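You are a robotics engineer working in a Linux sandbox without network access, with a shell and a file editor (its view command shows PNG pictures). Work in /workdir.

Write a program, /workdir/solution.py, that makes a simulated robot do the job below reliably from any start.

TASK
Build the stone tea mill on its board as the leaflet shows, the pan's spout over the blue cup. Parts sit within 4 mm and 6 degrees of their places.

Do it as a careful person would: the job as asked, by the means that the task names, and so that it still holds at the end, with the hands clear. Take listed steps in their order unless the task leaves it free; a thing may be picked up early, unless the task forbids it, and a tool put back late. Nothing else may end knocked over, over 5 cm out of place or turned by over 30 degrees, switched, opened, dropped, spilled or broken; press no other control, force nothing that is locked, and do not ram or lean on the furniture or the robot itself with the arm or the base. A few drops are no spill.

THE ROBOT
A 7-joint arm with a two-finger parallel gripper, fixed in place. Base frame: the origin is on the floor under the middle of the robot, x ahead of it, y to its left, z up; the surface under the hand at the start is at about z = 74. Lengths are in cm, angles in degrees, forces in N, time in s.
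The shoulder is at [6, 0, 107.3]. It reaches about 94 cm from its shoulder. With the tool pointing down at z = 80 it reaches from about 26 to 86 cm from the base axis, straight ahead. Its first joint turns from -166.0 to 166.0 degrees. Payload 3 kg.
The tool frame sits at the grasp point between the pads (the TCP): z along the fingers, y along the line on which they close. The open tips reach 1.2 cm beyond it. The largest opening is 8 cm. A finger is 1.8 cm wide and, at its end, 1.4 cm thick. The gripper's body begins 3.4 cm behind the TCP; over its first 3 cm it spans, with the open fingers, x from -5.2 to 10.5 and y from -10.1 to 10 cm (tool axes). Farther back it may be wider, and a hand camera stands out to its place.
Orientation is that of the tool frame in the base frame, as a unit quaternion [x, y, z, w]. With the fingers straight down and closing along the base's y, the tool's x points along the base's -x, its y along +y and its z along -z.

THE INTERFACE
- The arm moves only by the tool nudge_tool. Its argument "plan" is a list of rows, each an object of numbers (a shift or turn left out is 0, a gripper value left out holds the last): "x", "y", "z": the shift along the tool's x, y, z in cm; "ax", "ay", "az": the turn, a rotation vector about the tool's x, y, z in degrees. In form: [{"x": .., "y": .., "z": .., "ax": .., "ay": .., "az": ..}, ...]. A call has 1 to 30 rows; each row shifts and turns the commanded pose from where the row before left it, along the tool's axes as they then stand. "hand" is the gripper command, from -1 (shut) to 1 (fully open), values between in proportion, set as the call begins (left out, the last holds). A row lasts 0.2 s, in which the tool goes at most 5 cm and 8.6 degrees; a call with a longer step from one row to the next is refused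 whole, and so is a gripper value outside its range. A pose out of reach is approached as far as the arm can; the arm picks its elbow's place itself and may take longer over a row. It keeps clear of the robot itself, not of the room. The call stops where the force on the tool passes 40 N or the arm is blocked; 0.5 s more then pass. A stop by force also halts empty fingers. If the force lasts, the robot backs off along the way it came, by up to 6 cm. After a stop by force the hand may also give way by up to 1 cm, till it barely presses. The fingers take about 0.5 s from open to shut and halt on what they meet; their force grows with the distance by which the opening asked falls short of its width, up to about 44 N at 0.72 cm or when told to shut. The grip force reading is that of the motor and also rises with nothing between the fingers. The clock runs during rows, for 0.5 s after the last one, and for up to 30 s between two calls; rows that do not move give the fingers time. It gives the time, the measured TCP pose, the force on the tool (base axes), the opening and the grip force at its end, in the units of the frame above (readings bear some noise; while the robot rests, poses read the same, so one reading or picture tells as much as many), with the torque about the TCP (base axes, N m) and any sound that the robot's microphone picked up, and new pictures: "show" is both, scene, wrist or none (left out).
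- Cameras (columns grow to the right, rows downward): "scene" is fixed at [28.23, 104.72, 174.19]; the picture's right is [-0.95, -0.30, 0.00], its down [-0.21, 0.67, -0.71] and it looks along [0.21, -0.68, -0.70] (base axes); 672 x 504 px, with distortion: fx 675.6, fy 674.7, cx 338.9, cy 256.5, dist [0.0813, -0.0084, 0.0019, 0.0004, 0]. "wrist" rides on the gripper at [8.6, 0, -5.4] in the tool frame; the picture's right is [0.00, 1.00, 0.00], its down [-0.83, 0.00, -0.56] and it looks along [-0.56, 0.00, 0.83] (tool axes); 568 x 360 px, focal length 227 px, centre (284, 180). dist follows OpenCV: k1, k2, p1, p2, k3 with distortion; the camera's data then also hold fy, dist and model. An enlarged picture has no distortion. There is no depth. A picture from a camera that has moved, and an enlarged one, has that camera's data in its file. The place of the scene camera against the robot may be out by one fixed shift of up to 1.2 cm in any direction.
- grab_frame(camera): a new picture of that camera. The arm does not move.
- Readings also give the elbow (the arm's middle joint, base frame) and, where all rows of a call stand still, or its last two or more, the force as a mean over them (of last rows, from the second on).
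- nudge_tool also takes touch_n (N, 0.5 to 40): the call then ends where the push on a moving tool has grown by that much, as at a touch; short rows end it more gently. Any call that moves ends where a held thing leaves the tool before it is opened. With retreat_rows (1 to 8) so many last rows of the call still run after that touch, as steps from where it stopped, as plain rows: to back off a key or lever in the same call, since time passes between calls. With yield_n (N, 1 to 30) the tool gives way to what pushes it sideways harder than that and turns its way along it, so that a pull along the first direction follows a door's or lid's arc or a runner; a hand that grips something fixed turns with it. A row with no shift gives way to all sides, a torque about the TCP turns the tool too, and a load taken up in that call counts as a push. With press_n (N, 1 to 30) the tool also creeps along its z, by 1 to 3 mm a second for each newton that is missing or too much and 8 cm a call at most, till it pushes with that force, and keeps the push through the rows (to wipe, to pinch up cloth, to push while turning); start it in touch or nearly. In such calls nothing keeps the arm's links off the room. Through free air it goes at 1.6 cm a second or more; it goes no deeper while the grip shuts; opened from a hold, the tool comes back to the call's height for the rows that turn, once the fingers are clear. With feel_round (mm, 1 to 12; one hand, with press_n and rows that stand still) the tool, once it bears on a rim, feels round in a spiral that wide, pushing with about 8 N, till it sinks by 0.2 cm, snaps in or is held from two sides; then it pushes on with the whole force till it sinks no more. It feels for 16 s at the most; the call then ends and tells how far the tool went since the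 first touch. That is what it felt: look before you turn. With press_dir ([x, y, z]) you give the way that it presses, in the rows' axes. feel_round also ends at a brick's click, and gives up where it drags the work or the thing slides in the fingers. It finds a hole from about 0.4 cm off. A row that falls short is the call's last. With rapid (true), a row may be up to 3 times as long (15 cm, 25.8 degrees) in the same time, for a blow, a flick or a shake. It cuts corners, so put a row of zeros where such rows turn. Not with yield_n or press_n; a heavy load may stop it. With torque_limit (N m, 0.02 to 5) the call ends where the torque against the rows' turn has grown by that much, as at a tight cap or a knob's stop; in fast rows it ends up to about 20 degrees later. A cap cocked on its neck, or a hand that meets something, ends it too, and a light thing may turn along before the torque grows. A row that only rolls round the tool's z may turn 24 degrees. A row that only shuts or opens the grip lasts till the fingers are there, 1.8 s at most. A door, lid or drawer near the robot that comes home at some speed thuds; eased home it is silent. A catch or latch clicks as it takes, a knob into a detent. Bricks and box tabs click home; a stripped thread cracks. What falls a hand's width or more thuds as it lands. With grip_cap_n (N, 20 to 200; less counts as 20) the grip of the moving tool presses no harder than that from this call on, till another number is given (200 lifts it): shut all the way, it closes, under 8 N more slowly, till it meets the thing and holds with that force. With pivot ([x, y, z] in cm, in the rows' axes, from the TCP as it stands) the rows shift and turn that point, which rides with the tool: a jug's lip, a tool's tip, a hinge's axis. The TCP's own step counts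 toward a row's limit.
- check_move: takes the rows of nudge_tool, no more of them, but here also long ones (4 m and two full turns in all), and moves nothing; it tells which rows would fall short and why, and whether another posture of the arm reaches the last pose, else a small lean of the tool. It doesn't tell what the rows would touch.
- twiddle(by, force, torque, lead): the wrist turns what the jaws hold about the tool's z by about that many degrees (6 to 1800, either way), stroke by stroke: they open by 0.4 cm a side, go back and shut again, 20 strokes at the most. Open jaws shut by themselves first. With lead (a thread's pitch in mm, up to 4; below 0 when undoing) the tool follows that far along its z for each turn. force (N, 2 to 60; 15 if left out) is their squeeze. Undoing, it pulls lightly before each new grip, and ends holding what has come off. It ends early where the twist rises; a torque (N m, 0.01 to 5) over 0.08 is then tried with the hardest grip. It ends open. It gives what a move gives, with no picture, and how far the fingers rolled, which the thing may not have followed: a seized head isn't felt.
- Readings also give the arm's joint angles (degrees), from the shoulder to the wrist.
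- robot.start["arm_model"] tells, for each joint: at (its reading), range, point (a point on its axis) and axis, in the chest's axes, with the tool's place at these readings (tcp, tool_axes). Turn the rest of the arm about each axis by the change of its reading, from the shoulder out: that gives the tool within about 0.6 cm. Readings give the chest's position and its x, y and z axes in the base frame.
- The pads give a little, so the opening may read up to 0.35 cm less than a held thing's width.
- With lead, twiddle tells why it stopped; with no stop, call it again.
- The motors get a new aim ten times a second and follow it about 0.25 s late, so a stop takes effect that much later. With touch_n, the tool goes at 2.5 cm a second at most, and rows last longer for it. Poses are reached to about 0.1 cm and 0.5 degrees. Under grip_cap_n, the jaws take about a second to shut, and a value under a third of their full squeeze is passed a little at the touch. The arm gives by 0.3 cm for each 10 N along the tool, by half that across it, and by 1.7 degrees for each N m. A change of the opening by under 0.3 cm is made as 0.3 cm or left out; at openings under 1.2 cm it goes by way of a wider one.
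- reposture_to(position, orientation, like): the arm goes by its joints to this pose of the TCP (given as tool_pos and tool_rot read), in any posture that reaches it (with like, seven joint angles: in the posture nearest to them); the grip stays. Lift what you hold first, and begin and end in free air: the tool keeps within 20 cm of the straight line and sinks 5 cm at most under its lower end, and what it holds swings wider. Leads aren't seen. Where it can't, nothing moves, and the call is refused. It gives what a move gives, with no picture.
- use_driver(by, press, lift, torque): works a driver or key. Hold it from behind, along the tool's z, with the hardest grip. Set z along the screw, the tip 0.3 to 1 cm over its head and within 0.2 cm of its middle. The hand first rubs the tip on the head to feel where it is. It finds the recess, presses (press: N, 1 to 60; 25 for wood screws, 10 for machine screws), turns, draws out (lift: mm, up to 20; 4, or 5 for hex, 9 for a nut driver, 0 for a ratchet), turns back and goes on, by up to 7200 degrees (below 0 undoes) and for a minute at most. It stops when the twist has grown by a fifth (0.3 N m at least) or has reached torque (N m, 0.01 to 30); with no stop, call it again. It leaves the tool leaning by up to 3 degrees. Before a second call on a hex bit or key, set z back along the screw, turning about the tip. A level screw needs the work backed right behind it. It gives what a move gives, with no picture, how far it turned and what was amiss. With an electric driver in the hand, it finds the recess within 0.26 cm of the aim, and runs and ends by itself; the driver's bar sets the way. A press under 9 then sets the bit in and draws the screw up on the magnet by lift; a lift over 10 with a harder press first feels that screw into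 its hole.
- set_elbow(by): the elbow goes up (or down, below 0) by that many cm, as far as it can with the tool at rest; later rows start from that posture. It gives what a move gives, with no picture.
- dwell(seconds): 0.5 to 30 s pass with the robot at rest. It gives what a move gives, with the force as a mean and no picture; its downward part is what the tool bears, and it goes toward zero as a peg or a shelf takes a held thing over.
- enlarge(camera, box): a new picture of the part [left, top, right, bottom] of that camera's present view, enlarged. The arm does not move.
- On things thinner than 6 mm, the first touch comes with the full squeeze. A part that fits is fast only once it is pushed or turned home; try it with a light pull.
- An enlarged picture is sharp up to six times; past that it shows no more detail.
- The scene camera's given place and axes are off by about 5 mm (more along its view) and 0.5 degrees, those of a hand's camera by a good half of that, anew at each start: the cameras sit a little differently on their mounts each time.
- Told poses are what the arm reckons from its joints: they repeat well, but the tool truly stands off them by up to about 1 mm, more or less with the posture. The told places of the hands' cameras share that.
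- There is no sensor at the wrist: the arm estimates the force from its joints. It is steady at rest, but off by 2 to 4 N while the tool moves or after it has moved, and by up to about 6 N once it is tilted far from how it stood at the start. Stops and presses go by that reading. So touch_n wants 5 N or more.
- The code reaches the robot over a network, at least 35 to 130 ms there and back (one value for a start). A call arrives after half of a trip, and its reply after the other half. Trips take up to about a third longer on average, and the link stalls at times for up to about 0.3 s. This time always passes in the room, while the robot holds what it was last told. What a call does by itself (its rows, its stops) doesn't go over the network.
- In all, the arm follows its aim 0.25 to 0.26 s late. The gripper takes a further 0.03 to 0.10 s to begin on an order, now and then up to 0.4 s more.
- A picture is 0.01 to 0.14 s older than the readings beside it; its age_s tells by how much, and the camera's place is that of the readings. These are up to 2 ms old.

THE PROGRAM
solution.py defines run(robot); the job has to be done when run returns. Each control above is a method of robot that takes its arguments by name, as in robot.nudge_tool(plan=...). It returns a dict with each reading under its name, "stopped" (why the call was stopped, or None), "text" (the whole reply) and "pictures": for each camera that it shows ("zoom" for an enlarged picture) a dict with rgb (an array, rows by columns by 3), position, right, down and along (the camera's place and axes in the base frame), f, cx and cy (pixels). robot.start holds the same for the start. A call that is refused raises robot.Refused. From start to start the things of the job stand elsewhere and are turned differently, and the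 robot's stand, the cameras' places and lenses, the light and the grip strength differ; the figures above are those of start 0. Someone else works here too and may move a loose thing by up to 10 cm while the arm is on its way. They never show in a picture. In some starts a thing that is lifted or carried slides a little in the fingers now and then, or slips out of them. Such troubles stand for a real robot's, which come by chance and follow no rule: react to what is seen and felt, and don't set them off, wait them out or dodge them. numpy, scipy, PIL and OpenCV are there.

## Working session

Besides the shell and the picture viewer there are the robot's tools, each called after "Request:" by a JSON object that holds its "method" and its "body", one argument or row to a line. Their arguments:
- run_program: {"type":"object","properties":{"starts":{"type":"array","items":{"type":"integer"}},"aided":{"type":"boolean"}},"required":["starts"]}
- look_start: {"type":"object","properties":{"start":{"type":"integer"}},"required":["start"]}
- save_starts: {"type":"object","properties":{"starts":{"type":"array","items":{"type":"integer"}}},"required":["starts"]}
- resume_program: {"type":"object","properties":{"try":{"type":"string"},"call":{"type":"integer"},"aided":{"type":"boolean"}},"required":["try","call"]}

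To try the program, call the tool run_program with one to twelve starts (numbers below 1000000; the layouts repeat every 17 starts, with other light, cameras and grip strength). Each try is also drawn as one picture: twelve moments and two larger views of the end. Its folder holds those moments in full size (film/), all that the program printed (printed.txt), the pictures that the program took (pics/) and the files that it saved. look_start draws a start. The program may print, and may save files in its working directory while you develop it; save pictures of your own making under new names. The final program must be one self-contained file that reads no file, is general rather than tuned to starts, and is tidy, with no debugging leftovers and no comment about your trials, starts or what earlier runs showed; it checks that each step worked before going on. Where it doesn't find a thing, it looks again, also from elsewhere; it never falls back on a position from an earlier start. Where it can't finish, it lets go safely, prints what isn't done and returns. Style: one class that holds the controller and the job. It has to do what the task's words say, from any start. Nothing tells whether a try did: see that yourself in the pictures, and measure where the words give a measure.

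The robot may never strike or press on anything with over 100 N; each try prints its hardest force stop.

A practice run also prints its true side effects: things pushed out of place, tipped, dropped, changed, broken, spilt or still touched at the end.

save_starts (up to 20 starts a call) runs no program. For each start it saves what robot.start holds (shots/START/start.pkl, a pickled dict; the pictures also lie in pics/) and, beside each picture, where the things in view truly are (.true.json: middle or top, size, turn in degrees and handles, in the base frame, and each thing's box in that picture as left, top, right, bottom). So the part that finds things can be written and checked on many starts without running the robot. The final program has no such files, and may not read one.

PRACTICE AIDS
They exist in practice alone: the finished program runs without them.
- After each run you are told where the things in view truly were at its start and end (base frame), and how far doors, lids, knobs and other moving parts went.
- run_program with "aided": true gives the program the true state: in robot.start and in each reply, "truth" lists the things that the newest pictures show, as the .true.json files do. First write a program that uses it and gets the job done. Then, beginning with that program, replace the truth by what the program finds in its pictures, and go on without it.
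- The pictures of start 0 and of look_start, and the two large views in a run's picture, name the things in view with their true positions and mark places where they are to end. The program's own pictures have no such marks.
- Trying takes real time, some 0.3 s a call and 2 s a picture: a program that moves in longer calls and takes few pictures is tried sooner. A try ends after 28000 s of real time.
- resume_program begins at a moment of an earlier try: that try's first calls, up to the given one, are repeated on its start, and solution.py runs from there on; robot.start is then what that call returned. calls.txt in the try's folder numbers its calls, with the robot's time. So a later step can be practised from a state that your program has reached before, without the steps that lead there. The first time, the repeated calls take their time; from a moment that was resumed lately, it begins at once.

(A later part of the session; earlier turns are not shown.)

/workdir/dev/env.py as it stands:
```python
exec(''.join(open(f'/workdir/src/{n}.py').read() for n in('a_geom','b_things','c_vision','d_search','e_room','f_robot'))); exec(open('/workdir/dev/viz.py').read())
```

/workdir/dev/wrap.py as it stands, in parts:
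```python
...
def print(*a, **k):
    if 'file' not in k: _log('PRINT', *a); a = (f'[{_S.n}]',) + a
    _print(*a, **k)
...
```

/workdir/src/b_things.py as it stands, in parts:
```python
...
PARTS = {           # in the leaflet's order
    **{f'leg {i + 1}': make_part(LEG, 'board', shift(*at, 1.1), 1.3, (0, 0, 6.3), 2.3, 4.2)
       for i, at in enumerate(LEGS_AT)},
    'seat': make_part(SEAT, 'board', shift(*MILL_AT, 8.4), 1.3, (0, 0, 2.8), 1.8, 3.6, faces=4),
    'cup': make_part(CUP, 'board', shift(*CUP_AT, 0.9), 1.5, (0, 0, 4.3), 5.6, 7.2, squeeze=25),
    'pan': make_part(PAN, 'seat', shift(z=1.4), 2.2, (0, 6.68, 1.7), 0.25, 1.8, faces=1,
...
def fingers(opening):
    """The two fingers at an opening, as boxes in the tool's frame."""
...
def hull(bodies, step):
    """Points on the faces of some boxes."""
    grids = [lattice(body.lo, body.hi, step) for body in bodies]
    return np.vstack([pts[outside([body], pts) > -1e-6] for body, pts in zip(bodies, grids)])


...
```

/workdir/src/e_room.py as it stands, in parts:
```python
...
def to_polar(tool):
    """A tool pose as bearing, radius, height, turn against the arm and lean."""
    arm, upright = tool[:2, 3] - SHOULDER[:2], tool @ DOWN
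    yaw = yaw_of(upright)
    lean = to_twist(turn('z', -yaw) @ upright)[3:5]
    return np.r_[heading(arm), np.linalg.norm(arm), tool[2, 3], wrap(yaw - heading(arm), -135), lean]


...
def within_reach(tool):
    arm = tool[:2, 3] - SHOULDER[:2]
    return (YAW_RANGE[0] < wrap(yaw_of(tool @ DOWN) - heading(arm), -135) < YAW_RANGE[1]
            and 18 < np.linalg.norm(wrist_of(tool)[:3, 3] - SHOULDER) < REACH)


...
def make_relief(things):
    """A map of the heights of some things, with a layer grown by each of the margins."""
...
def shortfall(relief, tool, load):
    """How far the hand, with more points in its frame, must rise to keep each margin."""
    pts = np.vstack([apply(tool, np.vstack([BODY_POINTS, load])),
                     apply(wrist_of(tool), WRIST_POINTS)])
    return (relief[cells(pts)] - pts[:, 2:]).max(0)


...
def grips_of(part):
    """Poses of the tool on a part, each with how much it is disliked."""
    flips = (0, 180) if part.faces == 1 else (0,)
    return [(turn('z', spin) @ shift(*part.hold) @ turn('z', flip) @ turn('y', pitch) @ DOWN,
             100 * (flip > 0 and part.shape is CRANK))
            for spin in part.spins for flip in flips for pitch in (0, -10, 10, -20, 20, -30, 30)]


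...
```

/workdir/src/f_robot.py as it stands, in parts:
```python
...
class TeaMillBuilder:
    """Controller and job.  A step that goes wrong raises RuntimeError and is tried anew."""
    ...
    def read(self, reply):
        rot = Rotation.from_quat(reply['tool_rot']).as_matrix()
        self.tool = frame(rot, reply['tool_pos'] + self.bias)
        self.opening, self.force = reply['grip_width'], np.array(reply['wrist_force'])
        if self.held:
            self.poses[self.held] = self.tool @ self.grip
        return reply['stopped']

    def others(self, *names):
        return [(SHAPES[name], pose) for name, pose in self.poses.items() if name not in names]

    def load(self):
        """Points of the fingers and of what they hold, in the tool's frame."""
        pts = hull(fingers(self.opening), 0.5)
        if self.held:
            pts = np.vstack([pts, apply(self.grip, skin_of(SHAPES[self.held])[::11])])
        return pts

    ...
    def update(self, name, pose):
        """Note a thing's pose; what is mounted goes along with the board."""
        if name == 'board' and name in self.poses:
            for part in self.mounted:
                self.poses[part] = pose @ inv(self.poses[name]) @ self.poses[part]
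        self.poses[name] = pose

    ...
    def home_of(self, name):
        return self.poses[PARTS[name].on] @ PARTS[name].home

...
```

Request:
{"method": "run_program", "body": {
  "starts": [1,2,3,4,5,6,7,8],
  "aided": true
}}

```text
start 1: the program ran to its end; ended at 382 s after 318 calls; force stops 1, the hardest at 40 N; side effects: none; picture: runs/015_start1/film.png
truly, at the start (base frame, cm): mill leg middle [29.6, 28.0, 78.3], turned -163.0 degrees; mill leg middle [66.5, 45.3, 78.3], turned 150.0 degrees; mill leg middle [64.9, 34.6, 78.3], turned 25.0 degrees; mill leg middle [51.8, 38.4, 78.3], turned -41.0 degrees; powder cup middle [11.6, 50.7, 76.5], turned -7.0 degrees; mill seat middle [4.8, 62.0, 75.8], turned -132.0 degrees; copper pan middle [22.5, 68.2, 75.1], turned -125.0 degrees; bed stone middle [-7.8, 73.8, 76.9], turned 135.0 degrees; runner stone middle [47.5, 46.6, 76.1], turned -73.0 degrees; crank arm middle [60.7, 42.4, 74.6], turned -47.0 degrees; crank handle middle [45.4, 31.5, 76.8], turned -121.0 degrees; hopper middle [50.8, 22.4, 75.8], turned -74.0 degrees; mill brush middle [51.2, 11.0, 79.7], turned -42.0 degrees; peg rack middle [43.8, 17.7, 75.0], turned -42.0 degrees
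truly, at the end (base frame, cm): mill leg middle [20.8, 47.7, 79.4], turned -111.0 degrees; mill leg middle [26.6, 42.1, 79.4], turned 46.0 degrees; mill leg middle [26.5, 53.4, 79.4], turned -49.0 degrees; powder cup middle [34.2, 40.1, 77.4], turned 91.0 degrees; mill seat middle [26.6, 47.8, 84.2], turned 135.0 degrees; copper pan middle [27.7, 46.8, 84.9], turned -45.0 degrees; bed stone middle [26.6, 47.8, 87.0], turned 109.0 degrees; runner stone middle [47.7, 46.6, 76.1], turned -72.0 degrees; crank arm middle [60.7, 42.4, 74.6], turned -47.0 degrees; crank handle middle [45.4, 31.5, 76.8], turned -121.0 degrees; hopper middle [50.8, 22.4, 75.8], turned -74.0 degrees; mill brush middle [51.2, 11.0, 79.7], turned -42.0 degrees; mill board middle [30.6, 43.7, 75.2], turned -45.0 degrees; leaflet middle [54.6, 71.9, 87.3], turned -41.0 degrees; peg rack middle [43.8, 17.7, 75.0], turned -42.0 degrees
[212] cup: it stopped 0.23 short
[222] cup: it stopped 0.21 short
[240] pan: the fingers met something
[312] runner stone: it is not in the fingers as it was
[315] runner stone: it is not in the fingers as it was
[318] runner stone: it is not in the fingers as it was

start 2: the program ran to its end; ended at 487 s after 407 calls; force stops 0; side effects: none; picture: runs/015_start2/film.png
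truly, at the start (base frame, cm): mill leg middle [44.8, 38.9, 78.3], turned -95.0 degrees; mill leg middle [54.3, 42.4, 78.3], turned 67.0 degrees; mill leg middle [48.8, 68.0, 78.3], turned 108.0 degrees; mill leg middle [57.5, 56.2, 78.3], turned 75.0 degrees; powder cup middle [-19.8, 66.9, 76.5], turned 56.0 degrees; mill seat middle [2.3, 48.3, 75.8], turned -1.0 degrees; copper pan middle [-1.7, 65.3, 75.1], turned 92.0 degrees; bed stone middle [-17.7, 48.4, 76.9], turned -158.0 degrees; runner stone middle [47.0, 58.6, 76.1], turned -82.0 degrees; crank arm middle [34.0, 64.1, 74.6], turned 32.0 degrees; crank handle middle [49.0, 73.0, 76.8], turned 50.0 degrees; hopper middle [29.0, 72.1, 75.8], turned 173.0 degrees; mill brush middle [64.0, 46.0, 79.7], turned 0.0 degrees; mill board middle [25.7, 52.5, 75.2], turned 0.0 degrees; peg rack middle [54.0, 46.0, 75.0], turned 0.0 degrees
truly, at the end (base frame, cm): mill leg middle [24.0, 56.7, 79.4], turned -70.0 degrees; mill leg middle [16.0, 56.7, 79.4], turned 143.0 degrees; mill leg middle [24.0, 48.7, 79.4], turned 123.0 degrees; mill leg middle [16.1, 48.7, 79.4], turned 55.0 degrees; powder cup middle [30.9, 52.5, 77.4], turned 60.0 degrees; mill seat middle [20.0, 52.7, 84.2], turned 0.0 degrees; copper pan middle [21.5, 52.7, 84.9], turned 1.0 degrees; bed stone middle [20.0, 52.8, 87.0], turned 152.0 degrees; runner stone middle [20.0, 52.9, 89.5], turned -91.0 degrees; crank arm middle [19.9, 47.2, 89.3], turned -90.0 degrees; crank handle middle [19.9, 45.2, 91.4], turned 69.0 degrees; hopper middle [20.0, 53.0, 92.2], turned -173.0 degrees; mill brush middle [35.7, 56.8, 80.0], turned 8.0 degrees; mill board middle [25.8, 52.6, 75.2], turned 0.0 degrees; peg rack middle [54.0, 46.0, 75.0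], turned 0.0 degrees; leaflet middle [26.5, 89.6, 87.3], turned 4.0 degrees
[272] bed stone: it stopped 0.29 short

start 3: the program ran to its end; ended at 217 s after 185 calls; force stops 0; side effects: none; picture: runs/015_start3/film.png
truly, at the start (base frame, cm): mill leg middle [31.1, 21.9, 78.3], turned -165.0 degrees; mill leg middle [33.9, 17.7, 78.3], turned -22.0 degrees; mill leg middle [53.7, 32.7, 78.3], turned 24.0 degrees; mill leg middle [20.9, 30.1, 78.3], turned -132.0 degrees; powder cup middle [5.8, 72.0, 76.5], turned 67.0 degrees; mill seat middle [6.9, 53.5, 75.8], turned 128.0 degrees; copper pan middle [22.6, 62.8, 75.1], turned 153.0 degrees; bed stone middle [-7.4, 64.7, 76.9], turned 63.0 degrees; runner stone middle [47.6, 24.4, 76.1], turned -132.0 degrees; crank arm middle [62.2, 39.5, 74.6], turned -17.0 degrees; crank handle middle [44.4, 6.6, 76.8], turned -86.0 degrees; hopper middle [61.3, 20.8, 75.8], turned 39.0 degrees; mill brush middle [52.6, 7.0, 79.7], turned -43.0 degrees; peg rack middle [45.2, 13.7, 75.0], turned -43.0 degrees
truly, at the end (base frame, cm): mill leg middle [32.2, 40.6, 79.4], turned 179.0 degrees; mill leg middle [26.5, 46.3, 79.4], turned 0.0 degrees; mill leg middle [26.5, 35.0, 79.4], turned 37.0 degrees; powder cup middle [5.8, 72.0, 76.5], turned 67.0 degrees; mill seat middle [6.9, 53.5, 75.8], turned 128.0 degrees; copper pan middle [22.6, 62.8, 75.1], turned 153.0 degrees; bed stone middle [-7.4, 64.7, 76.9], turned 63.0 degrees; runner stone middle [47.6, 24.4, 76.1], turned -132.0 degrees; crank arm middle [62.2, 39.5, 74.6], turned -17.0 degrees; crank handle middle [44.4, 6.6, 76.8], turned -86.0 degrees; mill board middle [30.6, 36.6, 75.2], turned -45.0 degrees
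[173] seat: the fingers met something
[179] seat: the fingers met something
[185] seat: the fingers met something

start 4: the program ran to its end; ended at 447 s after 364 calls; force stops 0; side effects: none; picture: runs/015_start4/film.png
truly, at the start (base frame, cm): mill leg middle [34.2, 60.8, 78.3], turned 148.0 degrees; mill leg middle [33.8, 51.0, 78.3], turned 56.0 degrees; mill leg middle [54.4, 45.0, 78.3], turned 136.0 degrees; mill leg middle [42.4, 52.4, 78.3], turned -171.0 degrees; powder cup middle [-6.7, 78.7, 76.5], turned 142.0 degrees; mill seat middle [0.8, 59.0, 75.8], turned -31.0 degrees; copper pan middle [16.3, 69.7, 75.1], turned 75.0 degrees; bed stone middle [-12.9, 68.2, 76.9], turned -132.0 degrees; runner stone middle [42.0, 31.1, 76.1], turned -110.0 degrees; crank arm middle [40.1, 47.2, 74.6], turned 114.0 degrees; crank handle middle [49.8, 38.1, 76.8], turned -51.0 degrees; hopper middle [62.0, 44.6, 75.8], turned 133.0 degrees; mill brush middle [45.8, 11.7, 79.7], turned -49.0 degrees; peg rack middle [39.2, 19.2, 75.0], turned -49.0 degrees; mill board middle [23.5, 43.7, 75.2], turned -45.0 degrees
truly, at the end (base frame, cm): mill leg middle [13.8, 47.7, 79.4], turned 171.0 degrees; mill leg middle [19.4, 53.4, 79.4], turned -87.0 degrees; powder cup middle [27.1, 40.0, 77.4], turned 160.0 degrees; mill seat middle [19.5, 47.7, 84.2], turned -135.0 degrees; copper pan middle [20.6, 46.7, 84.9], turned -45.0 degrees; bed stone middle [19.6, 47.7, 87.0], turned -163.0 degrees; runner stone middle [19.7, 47.8, 89.5], turned -134.0 degrees; crank arm middle [15.7, 43.7, 89.3], turned -134.0 degrees; crank handle middle [14.3, 42.3, 91.4], turned -38.0 degrees; hopper middle [41.6, 52.3, 75.8], turned 149.0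 degrees; mill brush middle [45.8, 11.7, 79.7], turned -49.0 degrees; mill board middle [23.5, 43.7, 75.2], turned -45.0 degrees; leaflet middle [44.0, 76.5, 87.3], turned -52.0 degrees
[221] pan: the fingers met something
[358] hopper: the arm did not arrive (stopped in row 23: the held thing left the tool; the commanded pose is now the measured one)
[361] hopper: it is not in the fingers as it was
[364] hopper: it is not in the fingers as it was

start 5: the program ran to its end; ended at 239 s after 196 calls; force stops 0; side effects: none; picture: runs/015_start5/film.png
truly, at the start (base frame, cm): mill leg middle [49.0, 26.8, 78.3], turned 64.0 degrees; mill leg middle [32.9, 55.7, 78.3], turned -136.0 degrees; mill leg middle [54.5, 33.3, 78.3], turned 10.0 degrees; mill leg middle [42.3, 7.7, 78.3], turned 108.0 degrees; powder cup middle [1.8, 82.9, 76.5], turned -173.0 degrees; mill seat middle [5.2, 52.8, 75.8], turned -36.0 degrees; copper pan middle [18.2, 68.0, 75.1], turned 110.0 degrees; bed stone middle [-2.7, 63.2, 76.9], turned 51.0 degrees; runner stone middle [67.2, 32.6, 76.1], turned -74.0 degrees; crank arm middle [50.4, 42.0, 74.6], turned 80.0 degrees; crank handle middle [34.6, 15.7, 76.8], turned -45.0 degrees; hopper middle [57.1, 22.5, 75.8], turned 100.0 degrees; mill brush middle [52.9, 6.9, 79.7], turned -45.0 degrees; peg rack middle [45.8, 13.9, 75.0], turned -45.0 degrees; mill board middle [27.0, 40.1, 75.2], turned -45.0 degrees
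truly, at the end (base frame, cm): mill leg middle [17.4, 44.3, 79.4], turned -161.0 degrees; powder cup middle [1.8, 82.9, 76.5], turned -173.0 degrees; mill seat middle [5.2, 52.8, 75.8], turned -36.0 degrees; copper pan middle [18.2, 68.0, 75.1], turned 110.0 degrees; bed stone middle [-2.7, 63.2, 76.9], turned 51.0 degrees; runner stone middle [67.2, 32.6, 76.1], turned -74.0 degrees; crank arm middle [50.4, 42.0, 74.6], turned 80.0 degrees; crank handle middle [34.6, 15.7, 76.8], turned -45.0 degrees; mill brush middle [52.9, 6.9, 79.7], turned -45.0 degrees; mill board middle [27.1, 40.2, 75.2], turned -45.0 degrees
[119] leg 2: it stopped 1.02 short
[184] seat: the fingers met something
[190] seat: the fingers met something
[196] seat: the fingers met something

start 6: the program ran to its end; ended at 142 s after 117 calls; force stops 0; side effects: none; picture: runs/015_start6/film.png
truly, at the start (base frame, cm): mill leg middle [35.7, 29.2, 78.3], turned -50.0 degrees; mill leg middle [50.6, 45.3, 78.3], turned 139.0 degrees; mill leg middle [53.7, 41.1, 78.3], turned -26.0 degrees; mill leg middle [59.8, 32.4, 78.3], turned -158.0 degrees; powder cup middle [48.0, 63.1, 76.5], turned 135.0 degrees; mill seat middle [10.9, 62.2, 75.8], turned 16.0 degrees; copper pan middle [26.2, 73.7, 75.1], turned 35.0 degrees; bed stone middle [5.6, 80.8, 76.9], turned 142.0 degrees; runner stone middle [68.3, 28.8, 76.1], turned 145.0 degrees; crank arm middle [55.4, 53.0, 74.6], turned -155.0 degrees; crank handle middle [63.9, 21.6, 76.8], turned -23.0 degrees; hopper middle [60.5, 45.6, 75.8], turned 62.0 degrees; mill brush middle [62.8, 10.7, 79.7], turned -50.0 degrees; peg rack middle [56.4, 18.4, 75.0], turned -50.0 degrees; mill board middle [37.7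, 43.7, 75.2], turned -45.0 degrees
truly, at the end (base frame, cm): mill leg middle [35.7, 29.2, 78.3], turned -50.0 degrees; mill leg middle [47.5, 50.4, 75.2], turned -150.0 degrees; mill leg middle [39.3, 47.8, 79.4], turned -12.0 degrees; mill leg middle [56.5, 49.5, 75.5], turned -167.0 degrees; powder cup middle [48.0, 63.1, 76.5], turned 135.0 degrees; mill seat middle [10.9, 62.2, 75.8], turned 16.0 degrees; copper pan middle [26.2, 73.7, 75.1], turned 35.0 degrees; bed stone middle [5.6, 80.8, 76.9], turned 142.0 degrees; runner stone middle [68.3, 28.8, 76.1], turned 145.0 degrees; crank arm middle [55.5, 53.8, 74.6], turned -172.0 degrees; crank handle middle [63.9, 21.6, 76.8], turned -23.0 degrees; hopper middle [60.5, 45.6, 75.8], turned 62.0 degrees; mill brush middle [62.8, 10.7, 79.7], turned -50.0 degrees; mill board middle [37.7, 43.7, 75.2], turned -45.0 degrees; leaflet middle [66.7, 69.9, 87.3], turned -37.0 degrees; peg rack middle [56.4, 18.4, 75.0], turned -50.0 degrees
[111] leg 2: the arm did not arrive (stopped in row 15: the held thing left the tool; the commanded pose is now the measured one)
[114] leg 2: it is not in the fingers as it was
[117] leg 2: it is not in the fingers as it was

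start 7: the program ran to its end; ended at 350 s after 294 calls; force stops 0; side effects: none; picture: runs/015_start7/film.png
truly, at the start (base frame, cm): mill leg middle [54.4, 43.2, 78.3], turned 145.0 degrees; mill leg middle [23.4, 53.4, 78.3], turned -19.0 degrees; mill leg middle [41.7, 24.0, 78.3], turned -154.0 degrees; mill leg middle [70.1, 51.9, 78.3], turned 31.0 degrees; mill seat middle [52.2, 55.5, 75.8], turned -31.0 degrees; copper pan middle [30.5, 69.7, 75.1], turned 75.0 degrees; bed stone middle [5.3, 73.5, 76.9], turned 115.0 degrees; runner stone middle [55.3, 31.3, 76.1], turned -129.0 degrees; crank arm middle [59.6, 40.8, 74.6], turned 42.0 degrees; crank handle middle [66.8, 32.8, 76.8], turned 1.0 degrees; hopper middle [74.8, 31.6, 75.8], turned 61.0 degrees; mill brush middle [60.1, 12.0, 79.7], turned -45.0 degrees; mill board middle [37.7, 43.7, 75.2], turned -45.0 degrees; peg rack middle [53.0, 19.1, 75.0], turned -45.0 degrees; leaflet middle [59.0, 75.7, 87.3], turned -43.0 degrees
truly, at the end (base frame, cm): mill leg middle [33.6, 42.1, 79.4], turned -64.0 degrees; mill leg middle [27.9, 47.7, 79.4], turned -45.0 degrees; powder cup middle [41.3, 40.0, 77.4], turned -57.0 degrees; mill seat middle [33.6, 47.8, 84.2], turned -45.0 degrees; copper pan middle [34.7, 46.8, 84.9], turned -45.0 degrees; bed stone middle [33.7, 47.9, 87.0], turned 96.0 degrees; runner stone middle [33.7, 47.8, 89.5], turned -135.0 degrees; crank arm middle [59.6, 40.8, 74.6], turned 42.0 degrees; crank handle middle [66.8, 32.8, 76.8], turned 1.0 degrees; hopper middle [74.8, 31.6, 75.8], turned 61.0 degrees; mill brush middle [60.1, 12.0, 79.7], turned -45.0 degrees; mill board middle [37.7, 43.7, 75.2], turned -45.0 degrees; leaflet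 middle [59.0, 75.7, 87.3], turned -43.0 degrees; peg rack middle [53.0, 19.1, 75.0], turned -45.0 degrees
[292] crank arm: out of reach
[293] crank arm: out of reach
[294] crank arm: out of reach

start 8: the program ran to its end; ended at 408 s after 334 calls; force stops 0; side effects: none; picture: runs/015_start8/film.png
truly, at the start (base frame, cm): mill leg middle [41.0, 56.4, 78.3], turned 166.0 degrees; mill leg middle [58.6, 36.1, 78.3], turned -74.0 degrees; mill leg middle [16.5, 43.0, 78.3], turned 67.0 degrees; mill leg middle [68.6, 41.0, 78.3], turned -43.0 degrees; powder cup middle [6.4, 82.7, 76.5], turned 171.0 degrees; mill seat middle [11.3, 55.2, 75.8], turned -43.0 degrees; copper pan middle [23.4, 69.7, 75.1], turned 75.0 degrees; bed stone middle [1.4, 66.4, 76.9], turned 64.0 degrees; runner stone middle [48.1, 34.5, 76.1], turned 47.0 degrees; crank arm middle [60.3, 44.2, 74.6], turned -88.0 degrees; crank handle middle [49.1, 47.1, 76.8], turned -111.0 degrees; hopper middle [57.7, 22.7, 75.8], turned 153.0 degrees; mill brush middle [58.5, 9.7, 79.7], turned -48.0 degrees; mill board middle [30.6, 43.7, 75.2], turned -45.0 degrees; leaflet middle [54.4, 73.7, 87.3], turned -38.0 degrees
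truly, at the end (base frame, cm): mill leg middle [26.5, 42.1, 79.4], turned 166.0 degrees; mill leg middle [26.5, 53.4, 79.4], turned -40.0 degrees; mill leg middle [32.2, 47.8, 79.4], turned 48.0 degrees; mill leg middle [20.8, 47.7, 79.4], turned 56.0 degrees; powder cup middle [34.1, 40.2, 77.4], turned 151.0 degrees; mill seat middle [26.6, 47.7, 84.2], turned -45.0 degrees; copper pan middle [27.7, 46.7, 84.9], turned -45.0 degrees; bed stone middle [26.7, 47.7, 87.0], turned 35.0 degrees; runner stone middle [26.6, 47.7, 89.5], turned -135.0 degrees; crank arm middle [60.3, 44.2, 74.6], turned -88.0 degrees; crank handle middle [49.1, 47.1, 76.8], turned -111.0 degrees; hopper middle [57.7, 22.7, 75.8], turned 153.0 degrees; mill brush middle [58.5, 9.7, 79.7], turned -48.0 degrees; mill board middle [30.6, 43.7, 75.2], turned -45.0 degrees; leaflet middle [54.4, 73.7, 87.3], turned -38.0 degrees; peg rack middle [51.8, 17.2, 75.0], turned -48.0 degrees
[142] leg 3: it stopped 0.99 short
[332] crank arm: out of reach
[333] crank arm: out of reach
[334] crank arm: out of reach
```

```bash
cd /workdir; grep real runs/015_*/log.txt; show(){ awk -v a=$2 -v b=$3 '$1>=a && $1<=b' runs/$1/log.txt | cut -c1-${4:-175}; }; echo S1; show 015_start1 203 240; show 015_start1 300 318 260
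```

```text
runs/015_start1/log.txt:318  real 491 s mount [-0.04 -0.57  0.02 -0.    0.12 -0.05]
runs/015_start2/log.txt:407  real 637 s mount [-0.33  0.31  0.08 -0.12  0.09 -0.02]
runs/015_start3/log.txt:185  real 331 s mount [ 0.21 -0.34 -0.07 -0.2   0.02 -0.23]
runs/015_start4/log.txt:364  real 561 s mount [-0.22  0.2  -0.07 -0.37  0.04  0.21]
runs/015_start5/log.txt:196  real 339 s mount [-0.26 -0.33 -0.13 -0.15  0.1  -0.21]
runs/015_start6/log.txt:117  real 250 s mount [ 0.27  0.26 -0.11 -0.27  0.38  0.08]
runs/015_start7/log.txt:294  real 444 s mount [ 0.14  0.27  0.09 -0.03 -0.16 -0.01]
runs/015_start8/log.txt:334  real 507 s mount [-0.32 -0.28 -0.06 -0.18 -0.27 -0.07]
S1
205   fit CUP q 0.64 n 272 moved [ 0.04  0.01 -0.03 -0.08 -0.16  0.06] | vs truth [-0.04  0.1  -0.19] tilt 0
206   fit BOARD q 0.64 n 219 moved [-0.23  0.14  0.04 -0.   -0.    0.33] | vs truth [-0.14  0.13 -0.32] yaw 0.1 tilt 0
209   fit CUP q 0.65 n 272 moved [ 0.    0.   -0.    0.02 -0.   -0.  ] | vs truth [-0.07  0.06 -0.11] tilt 0
210   nudge 4 {'touch_n': 6} pos [33.87 40.46 80.5 ] F [ 0.2 -1.9  1.2] T [ 0.28  0.   -0.3 ] w 5.34 22.3 
211   nudge 9 {'touch_n': 6} pos [34.   40.51 78.95] F [ 1.3 -2.8  1.3] T [ 0.13  0.27 -0.06] w 5.34 22.4 stopped in row 9: the force on the tool changed by as much as was ask
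212   nudge 4 {'touch_n': 20} pos [33.94 40.52 80.77] F [-0.1 -1.7 -0.6] T [ 0.33 -0.04 -0.13] w 5.34 22.0 
212  PRINT cup: it stopped 0.23 short
212  place cup t=260 polar [ 55.  49.  81.  65.   0. -20.]
215   fit CUP q 0.66 n 272 moved [-0.    0.   -0.01 -0.11  0.14  0.05] | vs truth [-0.12  0.11 -0.11] tilt 0
216   fit BOARD q 0.64 n 215 moved [-0.01 -0.02  0.01 -0.   -0.    0.04] | vs truth [-0.15  0.11 -0.31] yaw 0.1 tilt 0
219   fit CUP q 0.67 n 272 moved [-0.   -0.    0.    0.01 -0.02 -0.01] | vs truth [-0.11  0.13 -0.13] tilt 0
220   nudge 4 {'touch_n': 6} pos [33.89 40.47 80.55] F [ 1.8 -2.9 -0.1] T [ 0.22  0.08 -0.09] w 5.34 21.9 
221   nudge 9 {'touch_n': 6} pos [33.97 40.54 78.95] F [ 0.8 -2.2  0.7] T [ 0.23  0.18 -0.09] w 5.34 21.9 stopped in row 9: the force on the tool changed by as much as was ask
222   nudge 4 {'touch_n': 20} pos [33.95 40.4  80.68] F [ 1.7 -2.9 -0.6] T [ 0.38  0.27 -0.12] w 5.34 21.7 
222  PRINT cup: it stopped 0.21 short
222  place cup t=269 polar [ 55.  49.  81.  65.  -0. -20.]
225   fit CUP q 0.67 n 272 moved [ 0.01  0.   -0.01 -0.07  0.05  0.03] | vs truth [-0.07  0.1  -0.19] tilt 0
226   fit BOARD q 0.65 n 215 moved [ 0.01 -0.   -0.   -0.   -0.   -0.04] | vs truth [-0.14  0.11 -0.31] yaw 0.1 tilt 0
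229   fit CUP q 0.67 n 272 moved [-0.   -0.    0.   -0.02 -0.01 -0.01] | vs truth [-0.09  0.03 -0.21] tilt 0
230   nudge 4 {'touch_n': 6} pos [33.97 40.5  80.45] F [-0.1 -2.1  0.1] T [ 0.2  -0.01 -0.12] w 5.34 22.0 
231   nudge 9 {'touch_n': 6} pos [34.07 40.46 78.93] F [ 0.5 -1.3  0.1] T [ 0.1   0.04 -0.14] w 5.34 22.0 stopped in row 9: the force on the tool changed by as much as was ask
232   nudge 1 {'hand': 0.8, 'grip_cap_n': 200} pos [33.98 40.49 78.9 ] F [-0.4 -1.9 -0.5] T [ 0.23 -0.06 -0.19] w 7.25 0.0 
234   fit CUP q 0.75 n 250 moved [0.04 0.1  0.11 0.46 0.29 0.  ] | vs truth [-0.12  0.25 -0.22] tilt 0
234  pick pan t=279 polar [ 55.  49.  83.  65.  -0. -20.]
235   nudge 1 {'hand': -0.55, 'grip_cap_n': 200} pos [34.01 40.49 83.04] F [ 0.1 -1.1  0.6] T [ 0.    0.1  -0.08] w 1.76 0.2 
238   fit PAN q 0.60 n 228 moved [-0.    0.01  0.01  0.   -0.    0.18] | vs truth [-0.04  0.   -0.35] yaw 0.0 tilt 0
239   nudge 3 {'touch_n': 8} pos [28.1  64.75 77.83] F [-0.8 -3.8  1.6] T [ 0.42  0.01 -0.13] w 1.76 0.0 
240   nudge 5 {'touch_n': 8} pos [28.13 64.66 75.6 ] F [-0.7 -4.9  5.5] T [0.32 0.21 0.05] w 1.76 0.1 stopped in row 5: the force on the tool passed its limit at 40 N (the rea
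240  PRINT pan: the fingers met something
240  pick pan t=290 polar [ 71.  68.  76. -26.   0.   0.]
300    fit RUNNER q 0.66 n 226 moved [-0.08  0.08 -0.02 -0.   -0.    0.25] | vs truth [-0.02  0.06 -0.22] yaw 60.9 tilt 0
302    fit RUNNER q 0.68 n 226 moved [ 0.    0.   -0.01 -0.   -0.    1.31] | vs truth [-0.02  0.06 -0.22] yaw 0.2 tilt 0
305   fit RUNNER q 0.69 n 219 moved [ 0.03  0.01 -0.02 -0.   -0.    0.04] | vs truth [ 0.01  0.06 -0.24] yaw 0.2 tilt 0
306   nudge 4 {'touch_n': 8} pos [50.   47.97 79.89] F [-0.4 -3.   0.8] T [ 0.37  0.15 -0.09] w 4.25 0.1 
307   nudge 5 {'touch_n': 8} pos [50.03 47.94 77.5 ] F [ 0.8 -1.2  1.9] T [ 0.3   0.11 -0.1 ] w 4.25 0.1 
308   fit RUNNER q 0.66 n 175 moved [-0.03  0.01  0.01 -0.   -0.   -0.04] | vs truth [-0.03  0.08 -0.23] yaw 0.2 tilt 0
309   nudge 1 {'hand': -1.0, 'grip_cap_n': 200} pos [50.05 47.93 77.55] F [ 1.4 -3.2  0.2] T [0.27 0.02 0.  ] w 3.24 37.0 
310   fit RUNNER q 0.71 n 173 moved [ 0.02  0.01 -0.02 -0.03  0.42  0.01] | vs truth [-0.02  0.06 -0.22] yaw 0.1 tilt 0
311   nudge 6 {} pos [50.07 47.93 80.54] F [-1.  -2.1 -0.5] T [ 0.19 -0.03 -0.12] w 0.0 27.5 stopped in row 6: the held thing left the tool; the commanded pose is now the measured one
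312   fit RUNNER q 0.10 n 159 moved [-0.06 -0.   -0.24 -0.38 -0.99  0.14] | vs truth [-0.27  0.14  3.07] yaw -1.0 tilt 0
312  PRINT runner stone: it is not in the fingers as it was
312  place runner stone t=375 polar [47. 65. 81. 70. -0.  0.]
315   fit RUNNER q 0.08 n 169 moved [-0.01 -0.04  0.17  1.02 -1.69  0.15] | vs truth [-23.6    7.95  17.43] yaw -63.6 tilt 0
315  PRINT runner stone: it is not in the fingers as it was
315  place runner stone t=380 polar [ 69.  57.  95. -14.   0.  -0.]
318   fit RUNNER q 0.08 n 170 moved [ 0.04 -0.04  0.13  0.88 -1.24  0.06] | vs truth [-23.61   8.    17.46] yaw -63.5 tilt 0
318  PRINT runner stone: it is not in the fingers as it was
318  real 491 s mount [-0.04 -0.57  0.02 -0.    0.12 -0.05]
```

```bash
cd /workdir && cat > dev/show.sh <<'E'
#!/bin/bash
# show.sh run from to [width]
awk -v a=$2 -v b=$3 '$1>=a && $1<=b' /workdir/runs/$1/log.txt | cut -c1-${4:-175}
E
chmod +x dev/show.sh; S=dev/show.sh; grep -h "search BOARD" runs/015_*/log.txt; echo S2; $S 015_start2 266 282; echo S3; $S 015_start3 165 174; echo S4; $S 015_start4 218 221 250;  $S 015_start4 352 361; echo S5; $S 015_start5 108 129; $S 015_start5 181 184
```

```text
 65   search BOARD q 0.60 tint 0.80 merit 0.54 [30.94 44.14 74.95] yaw -45 lean 0
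 65   search BOARD q 0.50 tint 0.80 merit 0.45 [25.47 52.21 75.54] yaw -0 lean 0
 65   search BOARD q 0.63 tint 0.80 merit 0.56 [30.9  36.73 74.38] yaw -45 lean 0
 65   search BOARD q 0.56 tint 0.79 merit 0.50 [23.27 43.27 75.06] yaw -45 lean 0
 65   search BOARD q 0.47 tint 0.80 merit 0.42 [26.96 40.52 74.52] yaw -45 lean 0
 65   search BOARD q 0.36 tint 0.80 merit 0.32 [37.86 43.02 75.44] yaw -45 lean 0
 65   search BOARD q 0.55 tint 0.77 merit 0.48 [37.58 43.43 76.11] yaw -45 lean 0
 65   search BOARD q 0.45 tint 0.77 merit 0.39 [30.25 43.99 74.98] yaw -45 lean 0
S2
266   fit PAN q 0.48 n 156 moved [-0.12  0.12 -0.01 -0.   -0.   -0.91] | vs truth [0.04 0.2  0.16] yaw -1.8 tilt 0
269   fit BED q 0.60 n 221 moved [ 0.   -0.    0.   -0.09 -0.01 -0.03] | vs truth [ 0.1  -0.03  0.39] tilt 0
270   nudge 4 {'touch_n': 6} pos [19.85 52.89 90.95] F [-1.6  0.6 -3.9] T [-0.09 -0.04  0.04] w 2.64 37.1 
271   nudge 10 {'touch_n': 6} pos [19.88 52.87 89.19] F [-1.2 -0.7 -4.3] T [-0.18 -0.06  0.08] w 2.64 37.1 stopped in row 10: the force on the tool changed by as much as was a
272   nudge 5 {'touch_n': 20} pos [19.76 52.93 91.15] F [-0.5  2.  -5.2] T [-0.27  0.03  0.07] w 2.64 36.5 
272  PRINT bed stone: it stopped 0.29 short
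272  place bed stone t=330 polar [75. 55. 91. 34. -0.  0.]
275   fit BED q 0.60 n 225 moved [-0.02  0.    0.01 -0.11  1.62 -0.01] | vs truth [0.09 0.02 0.42] tilt 1
276   fit PAN q 0.53 n 160 moved [ 0.06 -0.02 -0.01 -0.   -0.    0.29] | vs truth [0.1  0.18 0.15] yaw -1.5 tilt 0
279   fit BED q 0.58 n 225 moved [-0.    0.   -0.    0.09  0.07 -0.05] | vs truth [0.04 0.04 0.34] tilt 0
280   nudge 4 {'touch_n': 6} pos [19.86 52.9  91.05] F [-0.8  1.1 -3.5] T [-0.24 -0.02  0.08] w 2.64 36.7 
281   nudge 10 {'touch_n': 6} pos [19.93 52.83 89.08] F [-0.1 -0.3 -3.2] T [-0.2   0.04  0.07] w 2.64 37.6 stopped in row 10: the force on the tool changed by as much as was a
282   nudge 1 {'hand': 0.15, 'grip_cap_n': 200} pos [19.89 52.94 89.12] F [-0.5  0.5  0.7] T [-0.13  0.04  0.03] w 4.63 0.1 
S3
165   nudge 1 {'hand': 0.05, 'grip_cap_n': 200} pos [21.   40.59 80.58] F [0.4 0.  0.1] T [ 0.05 -0.13  0.17] w 4.14 0.0 
167   fit LEG q 0.67 n 180 moved [ 0.04 -0.02  0.04  0.    0.02 -0.  ] | vs truth [ 0.03 -0.02 -0.82] tilt 0
167  pick seat t=196 polar [ 70.  43.  86. 111.  -0.   0.]
168   nudge 1 {'hand': -0.1, 'grip_cap_n': 200} pos [21.   40.61 86.34] F [ 0.6  0.1 -0.3] T [ 0.01 -0.23  0.28] w 3.55 0.0 
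171   fit SEAT q 0.56 n 467 moved [ 0.01 -0.03 -0.06 -0.    0.   -0.11] | vs truth [-0.05 -0.04 -0.8 ] yaw 89.7 tilt 0
172   nudge 4 {'touch_n': 8} pos [ 6.87 53.4  78.8 ] F [ 0.6  0.2 -0.3] T [0.07 0.   0.07] w 3.55 0.1 
173   nudge 6 {'touch_n': 8} pos [ 6.77 53.47 76.58] F [ 0.4 -0.9  0.8] T [0.12 0.02 0.09] w 3.55 0.0 stopped in row 6: the force on the tool changed by as much as was asked; 
173  PRINT seat: the fingers met something
173  pick seat t=206 polar [89. 53. 77.  8. -0. -0.]
174   nudge 1 {'hand': -0.1, 'grip_cap_n': 200} pos [ 6.76 53.48 76.59] F [ 0.3 -0.3 -0.4] T [ 0.05 -0.13  0.01] w 3.55 0.0 
S4
219   fit PAN q 0.62 n 240 moved [-0.08  0.06  0.04 -0.   -0.   -0.1 ] | vs truth [-0.05  0.   -0.12] yaw -0.2 tilt 0
220   nudge 3 {'touch_n': 8} pos [13.11 74.35 78.04] F [ 0.  -0.5  0.5] T [ 0.07 -0.01  0.  ] w 1.76 0.0 
221   nudge 5 {'touch_n': 8} pos [12.98 74.4  75.68] F [ 0.1 -0.8  0.2] T [-0.01  0.07  0.07] w 1.76 0.1 stopped in row 5: the force on the tool changed by as much as was asked; the commanded pose now lies on the ro
221  PRINT pan: the fingers met something
221  pick pan t=270 polar [ 85.  75.  76. 120.  -0.  -0.]
352   fit HOPPER q 0.69 n 321 moved [-0.05 -0.07 -0.02 -0.   -0.    0.  ] | vs truth [ 0.02 -0.09 -0.14] tilt 0
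353   nudge 1 {'hand': -1.0, 'grip_cap_n': 25} pos [62.01 44.66 76.93] F [-0.2 -0.4  0.4] T [0.11 0.01 0.01] w 5.58 23.5 
354   fit HOPPER q 0.72 n 321 moved [ 0.    0.01  0.01  0.01 -0.03  0.01] | vs truth [-0.   -0.11 -0.13] tilt 0
356   fit HOPPER q 0.71 n 321 moved [-0.    0.    0.    0.02  0.03 -0.  ] | vs truth [ 0.04 -0.06 -0.15] tilt 0
356  place hopper t=436 polar [38. 72. 80. 32. -0.  0.]
358   nudge 30 {} pos [37.56 53.22 96.75] F [ 0.3 -0.7  0.2] T [-0.02  0.07 -0.06] w 1.58 0.0 stopped in row 23: the held thing left the tool; the commanded pose is now the me
358   SOUND thud
358  PRINT hopper: the arm did not arrive (stopped in row 23: the held thing left the tool; the commanded pose is now the measured one)
358  place hopper t=441 polar [59. 62. 97. 25. -0. -0.]
361   fit HOPPER q 0.05 n 189 moved [-0.17  0.01 -0.   -0.33 -2.04 -0.01] | vs truth [-28.73  -1.59  19.52] tilt 0
361  PRINT hopper: it is not in the fingers as it was
361  place hopper t=445 polar [82. 51. 97. 18.  0.  0.]
S5
109   fit LEG q 0.57 n 191 moved [ 0.01 -0.   -0.01 -0.01 -0.18 -0.01] | vs truth [-0.12  0.03 -0.72] tilt 0
109  place leg 2 t=134 polar [12. 37. 83. 24.  0.  0.]
112   fit LEG q 0.46 n 191 moved [-0.06  0.    0.03  0.02  0.17  0.  ] | vs truth [-0.09  0.07 -0.72] tilt 0
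113   fit BOARD q 0.51 n 347 moved [ 0.05  0.03 -0.02 -0.   -0.    0.13] | vs truth [-0.11  0.12 -0.73] yaw -0.2 tilt 0
116   fit LEG q 0.53 n 191 moved [ 0.03 -0.   -0.02  0.01 -0.01  0.  ] | vs truth [-0.1   0.02 -0.72] tilt 1
117   nudge 4 {'touch_n': 6} pos [23.12 49.84 82.32] F [-0.2 -0.6  1.8] T [0.13 0.13 0.06] w 2.29 34.4 
118   nudge 8 {'touch_n': 6} pos [23.11 49.91 81.77] F [-0.6 -0.2  1.6] T [-0.34  0.09  0.09] w 2.29 34.6 stopped in row 5: the force on the tool changed by as much as was ask
119   nudge 2 {'touch_n': 20} pos [23.06 49.92 82.53] F [ 0.  -0.3  0.3] T [0.02 0.04 0.05] w 2.29 35.8 
119  PRINT leg 2: it stopped 1.02 short
119  place leg 2 t=148 polar [71. 53. 83. 19.  0. -0.]
122   fit LEG q 0.47 n 191 moved [-0.03  0.    0.02  0.    0.12  0.  ] | vs truth [-0.11  0.11 -0.76] tilt 0
123   fit BOARD q 0.51 n 344 moved [ 0.01  0.03 -0.01 -0.   -0.   -0.05] | vs truth [-0.1   0.05 -0.74] yaw -0.2 tilt 0
126   fit LEG q 0.53 n 191 moved [ 0.03 -0.   -0.02 -0.04 -0.    0.  ] | vs truth [-0.1   0.03 -0.68] tilt 1
127   nudge 4 {'touch_n': 6} pos [23.03 49.87 82.26] F [-0.6 -0.8  1.5] T [-0.03  0.1   0.03] w 2.29 35.4 
128   nudge 8 {'touch_n': 6} pos [23.1  49.91 80.75] F [-2.5 -0.8  3.1] T [ 0.04 -0.09  0.14] w 2.29 35.4 stopped in row 8: the force on the tool changed by as much as was ask
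129   nudge 1 {'hand': 0.05, 'grip_cap_n': 200} pos [23.09 49.92 80.74] F [-2.4 -0.5  2.5] T [ 0.04 -0.08  0.14] w 4.18 0.0 
182   fit SEAT q 0.55 n 465 moved [-0.07 -0.1  -0.06  0.   -0.    0.05] | vs truth [-0.06  0.01 -0.7 ] yaw 90.2 tilt 0
183   nudge 4 {'touch_n': 8} pos [ 5.15 52.87 78.84] F [-0.7  0.5  1.9] T [-0.22 -0.02  0.07] w 3.55 0.0 
184   nudge 6 {'touch_n': 8} pos [ 5.19 52.76 76.6 ] F [1.  0.4 4.5] T [-0.2   0.17  0.23] w 3.55 0.2 stopped in row 6: the force on the tool changed by as much as was asked; 
184  PRINT seat: the fingers met something
184  pick seat t=227 polar [91. 53. 77. 23. -0. -0.]
```

```bash
cd /workdir && S=dev/show.sh; echo S6; $S 015_start6 103 112; echo S7;  $S 015_start7 288 293 300; echo S8; $S 015_start8 130 152; $S 015_start8 330 333; grep -h SOUND runs/015_*/log.txt | head; grep -il "thud" runs/015_*/* | head
```

```text
S6
103   nudge 3 {'touch_n': 8} pos [59.81 32.41 84.94] F [ 0.1  0.  -0.6] T [0.   0.15 0.12] w 4.18 0.1 
104   nudge 9 {'touch_n': 8} pos [59.8  32.42 80.48] F [ 0.7 -0.2  2.6] T [0.11 0.18 0.04] w 4.18 0.1 
105   fit LEG q 0.63 n 194 moved [-0.01  0.01 -0.01 -0.    0.    0.  ] | vs truth [-0.02 -0.02  0.24] tilt 0
106   nudge 1 {'hand': -1.0, 'grip_cap_n': 200} pos [59.82 32.42 80.49] F [ 0.7 -0.2  2.6] T [0.11 0.18 0.04] w 2.29 28.1 
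107   fit LEG q 0.60 n 194 moved [-0.04  0.01  0.02  0.33  0.5   0.  ] | vs truth [ 0.01 -0.01  0.22] tilt 0
109   fit LEG q 0.58 n 195 moved [ 0.   -0.   -0.    0.12 -0.23  0.  ] | vs truth [ 0.01 -0.02  0.18] tilt 0
109  place leg 2 t=133 polar [ 31.  63.  83. -25.  -0.   0.]
111   nudge 24 {} pos [49.72 42.02 91.9 ] F [ 2.4 -1.7  1.4] T [0.15 0.38 0.03] w 0.0 21.9 stopped in row 15: the held thing left the tool; the commanded pose is now the measu
111   SOUND thud
111  PRINT leg 2: the arm did not arrive (stopped in row 15: the held thing left the tool; the commanded pose is now the measured one)
111  place leg 2 t=137 polar [44. 61. 92.  7. -0. -0.]
S7
288   nudge 13 {'touch_n': 6} pos [30.8  48.05 92.22] F [-0.3  0.2 -4.8] T [-0.21  0.26  0.21] w 3.22 36.0 stopped in row 13: the force on the tool changed by as much as was asked; the commanded pose now lies on the r
289   nudge 1 {'hand': 0.07, 'grip_cap_n': 200} pos [30.81 48.07 92.24] F [-0.5  0.3  0.3] T [-0.23  0.04  0.29] w 4.32 0.1 
291   fit RUNNER q 0.69 n 218 moved [-0.03 -0.05  0.09 -0.3   0.12  0.59] | vs truth [-0.03  0.01  1.03] yaw 0.0 tilt 0
291  pick crank arm t=348 polar [63. 54. 96. 22. -0. -1.]
292   nudge 1 {'hand': -0.1, 'grip_cap_n': 200} pos [30.84 48.07 96.03] F [ 0.5 -0.3 -1. ] T [-0.3   0.17  0.18] w 3.62 0.2 
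292  PRINT crank arm: out of reach
292  pick crank arm t=349 polar [63. 54. 96. 22. -0. -1.]
293   nudge 1 {'hand': -0.1, 'grip_cap_n': 200} pos [30.84 48.07 96.03] F [ 0.5 -0.3 -1. ] T [-0.31  0.16  0.16] w 3.62 0.0 
293  PRINT crank arm: out of reach
293  pick crank arm t=350 polar [63. 54. 96. 22. -0. -1.]
S8
130   fit LEG q 0.64 n 193 moved [-0.04  0.07  0.    0.2   0.51 -0.01] | vs truth [-0.03 -0.07 -0.26] tilt 0
132   fit LEG q 0.60 n 193 moved [-0.    0.    0.    0.02 -0.09 -0.  ] | vs truth [-0.04  0.01 -0.27] tilt 0
132  place leg 3 t=155 polar [58. 66. 83. 33. -0.  0.]
135   fit LEG q 0.64 n 193 moved [ 0.02 -0.   -0.01 -0.04  0.01 -0.  ] | vs truth [-0.04 -0.05 -0.32] tilt 0
136   fit BOARD q 0.51 n 359 moved [ 0.04  0.01  0.02 -0.    0.   -0.07] | vs truth [-0.03 -0.07 -0.27] yaw -0.2 tilt 0
139   fit LEG q 0.63 n 193 moved [ 0.01 -0.   -0.   -0.02 -0.06 -0.  ] | vs truth [-0.04 -0.06 -0.3 ] tilt 0
140   nudge 4 {'touch_n': 6} pos [26.58 42.14 82.79] F [ 0.7  1.3 -0.5] T [-0.08  0.1  -0.02] w 2.27 43.3 
141   nudge 8 {'touch_n': 6} pos [26.58 42.11 82.14] F [0.8 0.3 0.1] T [-0.01  0.07 -0.04] w 2.27 43.0 stopped in row 5: the force on the tool changed by as much as was asked;
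142   nudge 2 {'touch_n': 20} pos [26.55 42.11 82.94] F [ 1.4  0.1 -1. ] T [-0.1   0.12 -0.12] w 2.27 42.8 
142  PRINT leg 3: it stopped 0.99 short
142  place leg 3 t=166 polar [64. 47. 83. 26.  0. -0.]
145   fit LEG q 0.63 n 193 moved [ 0.   -0.   -0.    0.   -0.04 -0.  ] | vs truth [-0.08 -0.05 -0.23] tilt 1
146   fit BOARD q 0.51 n 358 moved [-0.01 -0.02  0.   -0.    0.    0.  ] | vs truth [-0.04 -0.09 -0.27] yaw -0.2 tilt 0
149   fit LEG q 0.63 n 193 moved [-0.    0.    0.    0.04  0.09 -0.01] | vs truth [-0.09 -0.04 -0.23] tilt 0
150   nudge 4 {'touch_n': 6} pos [26.5  42.05 82.67] F [ 1.3  1.4 -1.6] T [-0.2   0.09  0.17] w 2.27 43.1 
151   nudge 8 {'touch_n': 6} pos [26.55 42.15 81.15] F [ 1.7 -0.5 -0.5] T [-0.02  0.14  0.05] w 2.27 42.5 stopped in row 8: the force on the tool changed by as much as was ask
152   nudge 1 {'hand': 0.05, 'grip_cap_n': 200} pos [26.55 42.15 81.15] F [ 1.6 -0.6 -0.7] T [-0.03  0.14  0.04] w 4.17 0.1 
331   fit RUNNER q 0.62 n 199 moved [ 0.01 -0.02  0.09  0.   -0.26 -0.09] | vs truth [-0.05 -0.1  -0.17] yaw -0.4 tilt 0
331  pick crank arm t=406 polar [66. 49. 95. 99. -0. -1.]
332   nudge 1 {'hand': -0.1, 'grip_cap_n': 200} pos [25.85 44.9  94.92] F [ 0.9 -0.8  0. ] T [0.08 0.08 0.1 ] w 3.59 0.0 
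332  PRINT crank arm: out of reach
332  pick crank arm t=407 polar [66. 49. 95. 99. -0. -0.]
333   nudge 1 {'hand': -0.1, 'grip_cap_n': 200} pos [25.85 44.89 94.92] F [ 0.9 -0.8  0. ] T [0.09 0.07 0.09] w 3.59 0.0 
333  PRINT crank arm: out of reach
333  pick crank arm t=408 polar [66. 49. 95. 99. -0. -0.]
358   SOUND thud
111   SOUND thud
runs/015_start4/log.txt
runs/015_start6/log.txtgrep: runs/015_start1/film: Is a directory
grep: runs/015_start1/pics: Is a directory
grep: runs/015_start2/film: Is a directory
grep: runs/015_start2/pics: Is a directory
grep: runs/015_start3/film: Is a directory
grep: runs/015_start3/pics: Is a directory
grep: runs/015_start4/film: Is a directory
grep: runs/015_start4/pics: Is a directory
grep: runs/015_start5/film: Is a directory
grep: runs/015_start5/pics: Is a directory
grep: runs/015_start6/film: Is a directory
grep: runs/015_start6/pics: Is a directory
grep: runs/015_start7/film: Is a directory
grep: runs/015_start7/pics: Is a directory
grep: runs/015_start8/film: Is a directory
grep: runs/015_start8/pics: Is a directory
```

```bash
cd /workdir && cat > dev/t6.py <<'E'
exec(open('/workdir/dev/env.py').read())
def state(f):
    b=TeaMillBuilder.__new__(TeaMillBuilder); vars(b).update(pickle.load(open(f,'rb'))); return b
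for f in ('runs/015_start7/state_291.pkl','runs/015_start8/state_331.pkl'):
    b=state(f); name='crank arm'; part=PARTS[name]; relief=make_relief(b.others(name)); load=hull(fingers(part.gap),.5)
    for grip,dis in grips_of(part):
        o=[]
        for P in (b.poses[name],b.home_of(name)):
            t=P@grip; o+=[to_polar(t).round(0),within_reach(t),shortfall(relief,t,load)[:2].round(2)]
        print(dis,*o)
E
python dev/t6.py
```

```text
0 [ 37.  69.  76. 185.   0.   0.] True [1.15 1.5 ] [ 62.  48.  91. -17.  -0.   0.] True [-3.1  -1.75]
0 [ 37.  69.  76. 185.   0. -10.] True [0.82 1.17] [ 62.  48.  91. -17.  -0. -10.] True [-3.34 -2.92]
0 [ 37.  69.  76. 185.   0.  10.] True [1.58 1.93] [ 62.  48.  91. -17.  -0.  10.] True [-1.47 -1.12]
0 [ 37.  69.  76. 185.   0. -20.] True [0.2  0.95] [ 62.  48.  91. -17.  -0. -20.] True [-3.47 -2.96]
0 [ 37.  69.  76. 185.   0.  20.] True [1.81 2.16] [ 62.  48.  91. -17.  -0.  20.] True [-0.94 -0.59]
0 [ 37.  69.  76. 185.   0. -30.] False [-0.6 -0.6] [ 62.  48.  91. -17.  -0. -30.] True [-3.4  -2.82]
0 [ 37.  69.  76. 185.   0.  30.] True [1.86 2.61] [ 62.  48.  91. -17.  -0.  30.] True [0.17 0.52]
100 [37. 69. 76.  5. -0. -0.] True [1.15 1.5 ] [ 62.  48.  91. 163.   0.  -0.] True [-2.9  -1.75]
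100 [ 37.  69.  76.   5.  -0. -10.] True [1.58 1.93] [ 62.  48.  91. 163.   0. -10.] True [-0.99 -0.64]
100 [37. 69. 76.  5. -0. 10.] True [0.82 1.17] [ 62.  48.  91. 163.   0.  10.] True [-3.34 -2.92]
100 [ 37.  69.  76.   5.  -0. -20.] True [1.81 2.16] [ 62.  48.  91. 163.   0. -20.] True [0.99 1.34]
100 [37. 69. 76.  5. -0. 20.] True [0.2  0.95] [ 62.  48.  91. 163.   0.  20.] True [-3.47 -2.96]
100 [ 37.  69.  76.   5.  -0. -30.] True [1.86 2.61] [ 62.  48.  91. 163.   0. -30.] True [2.99 3.34]
100 [37. 69. 76.  5. -0. 30.] False [-0.68 -0.68] [ 62.  48.  91. 163.   0.  30.] True [-3.4  -2.82]
0 [38. 69. 75. 54. -0. -0.] True [0.08 0.08] [ 70.  45.  90. -26.  -0.  -0.] True [-3.1  -2.75]
0 [ 38.  69.  75.  54.  -0. -10.] True [0.22 0.22] [ 70.  45.  90. -26.  -0. -10.] True [-3.23 -2.8 ]
0 [38. 69. 75. 54. -0. 10.] True [0.22 0.22] [ 70.  45.  90. -26.  -0.  10.] True [-1.66 -1.11]
0 [ 38.  69.  75.  54.  -0. -20.] True [0.32 0.32] [ 70.  45.  90. -26.  -0. -20.] True [-3.36 -2.85]
0 [38. 69. 75. 54. -0. 20.] True [0.4  1.15] [ 70.  45.  90. -26.  -0.  20.] True [-0.94 -0.59]
0 [ 38.  69.  75.  54.  -0. -30.] True [0.46 0.46] [ 70.  45.  90. -26.  -0. -30.] True [-3.28 -2.73]
0 [38. 69. 75. 54. -0. 30.] True [1.67 2.02] [ 70.  45.  90. -26.  -0.  30.] True [0.17 0.52]
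100 [  38.   69.   75. -126.    0.    0.] False [0.08 0.08] [ 70.  45.  90. 154.   0.   0.] True [-2.9  -2.55]
100 [  38.   69.   75. -126.    0.  -10.] False [0.22 0.22] [ 70.  45.  90. 154.   0. -10.] True [-0.99 -0.64]
100 [  38.   69.   75. -126.    0.   10.] False [0.22 0.22] [ 70.  45.  90. 154.   0.  10.] True [-3.23 -2.8 ]
100 [  38.   69.   75. -126.    0.  -20.] False [0.4  1.15] [ 70.  45.  90. 154.   0. -20.] True [0.99 1.34]
100 [  38.   69.   75. -126.    0.   20.] False [0.32 0.32] [ 70.  45.  90. 154.   0.  20.] True [-3.36 -2.85]
100 [  38.   69.   75. -126.    0.  -30.] False [1.67 2.02] [ 70.  45.  90. 154.   0. -30.] True [2.99 3.34]
100 [  38.   69.   75. -126.    0.   30.] False [0.39 0.39] [ 70.  45.  90. 154.   0.  30.] True [-3.28 -2.73]
```

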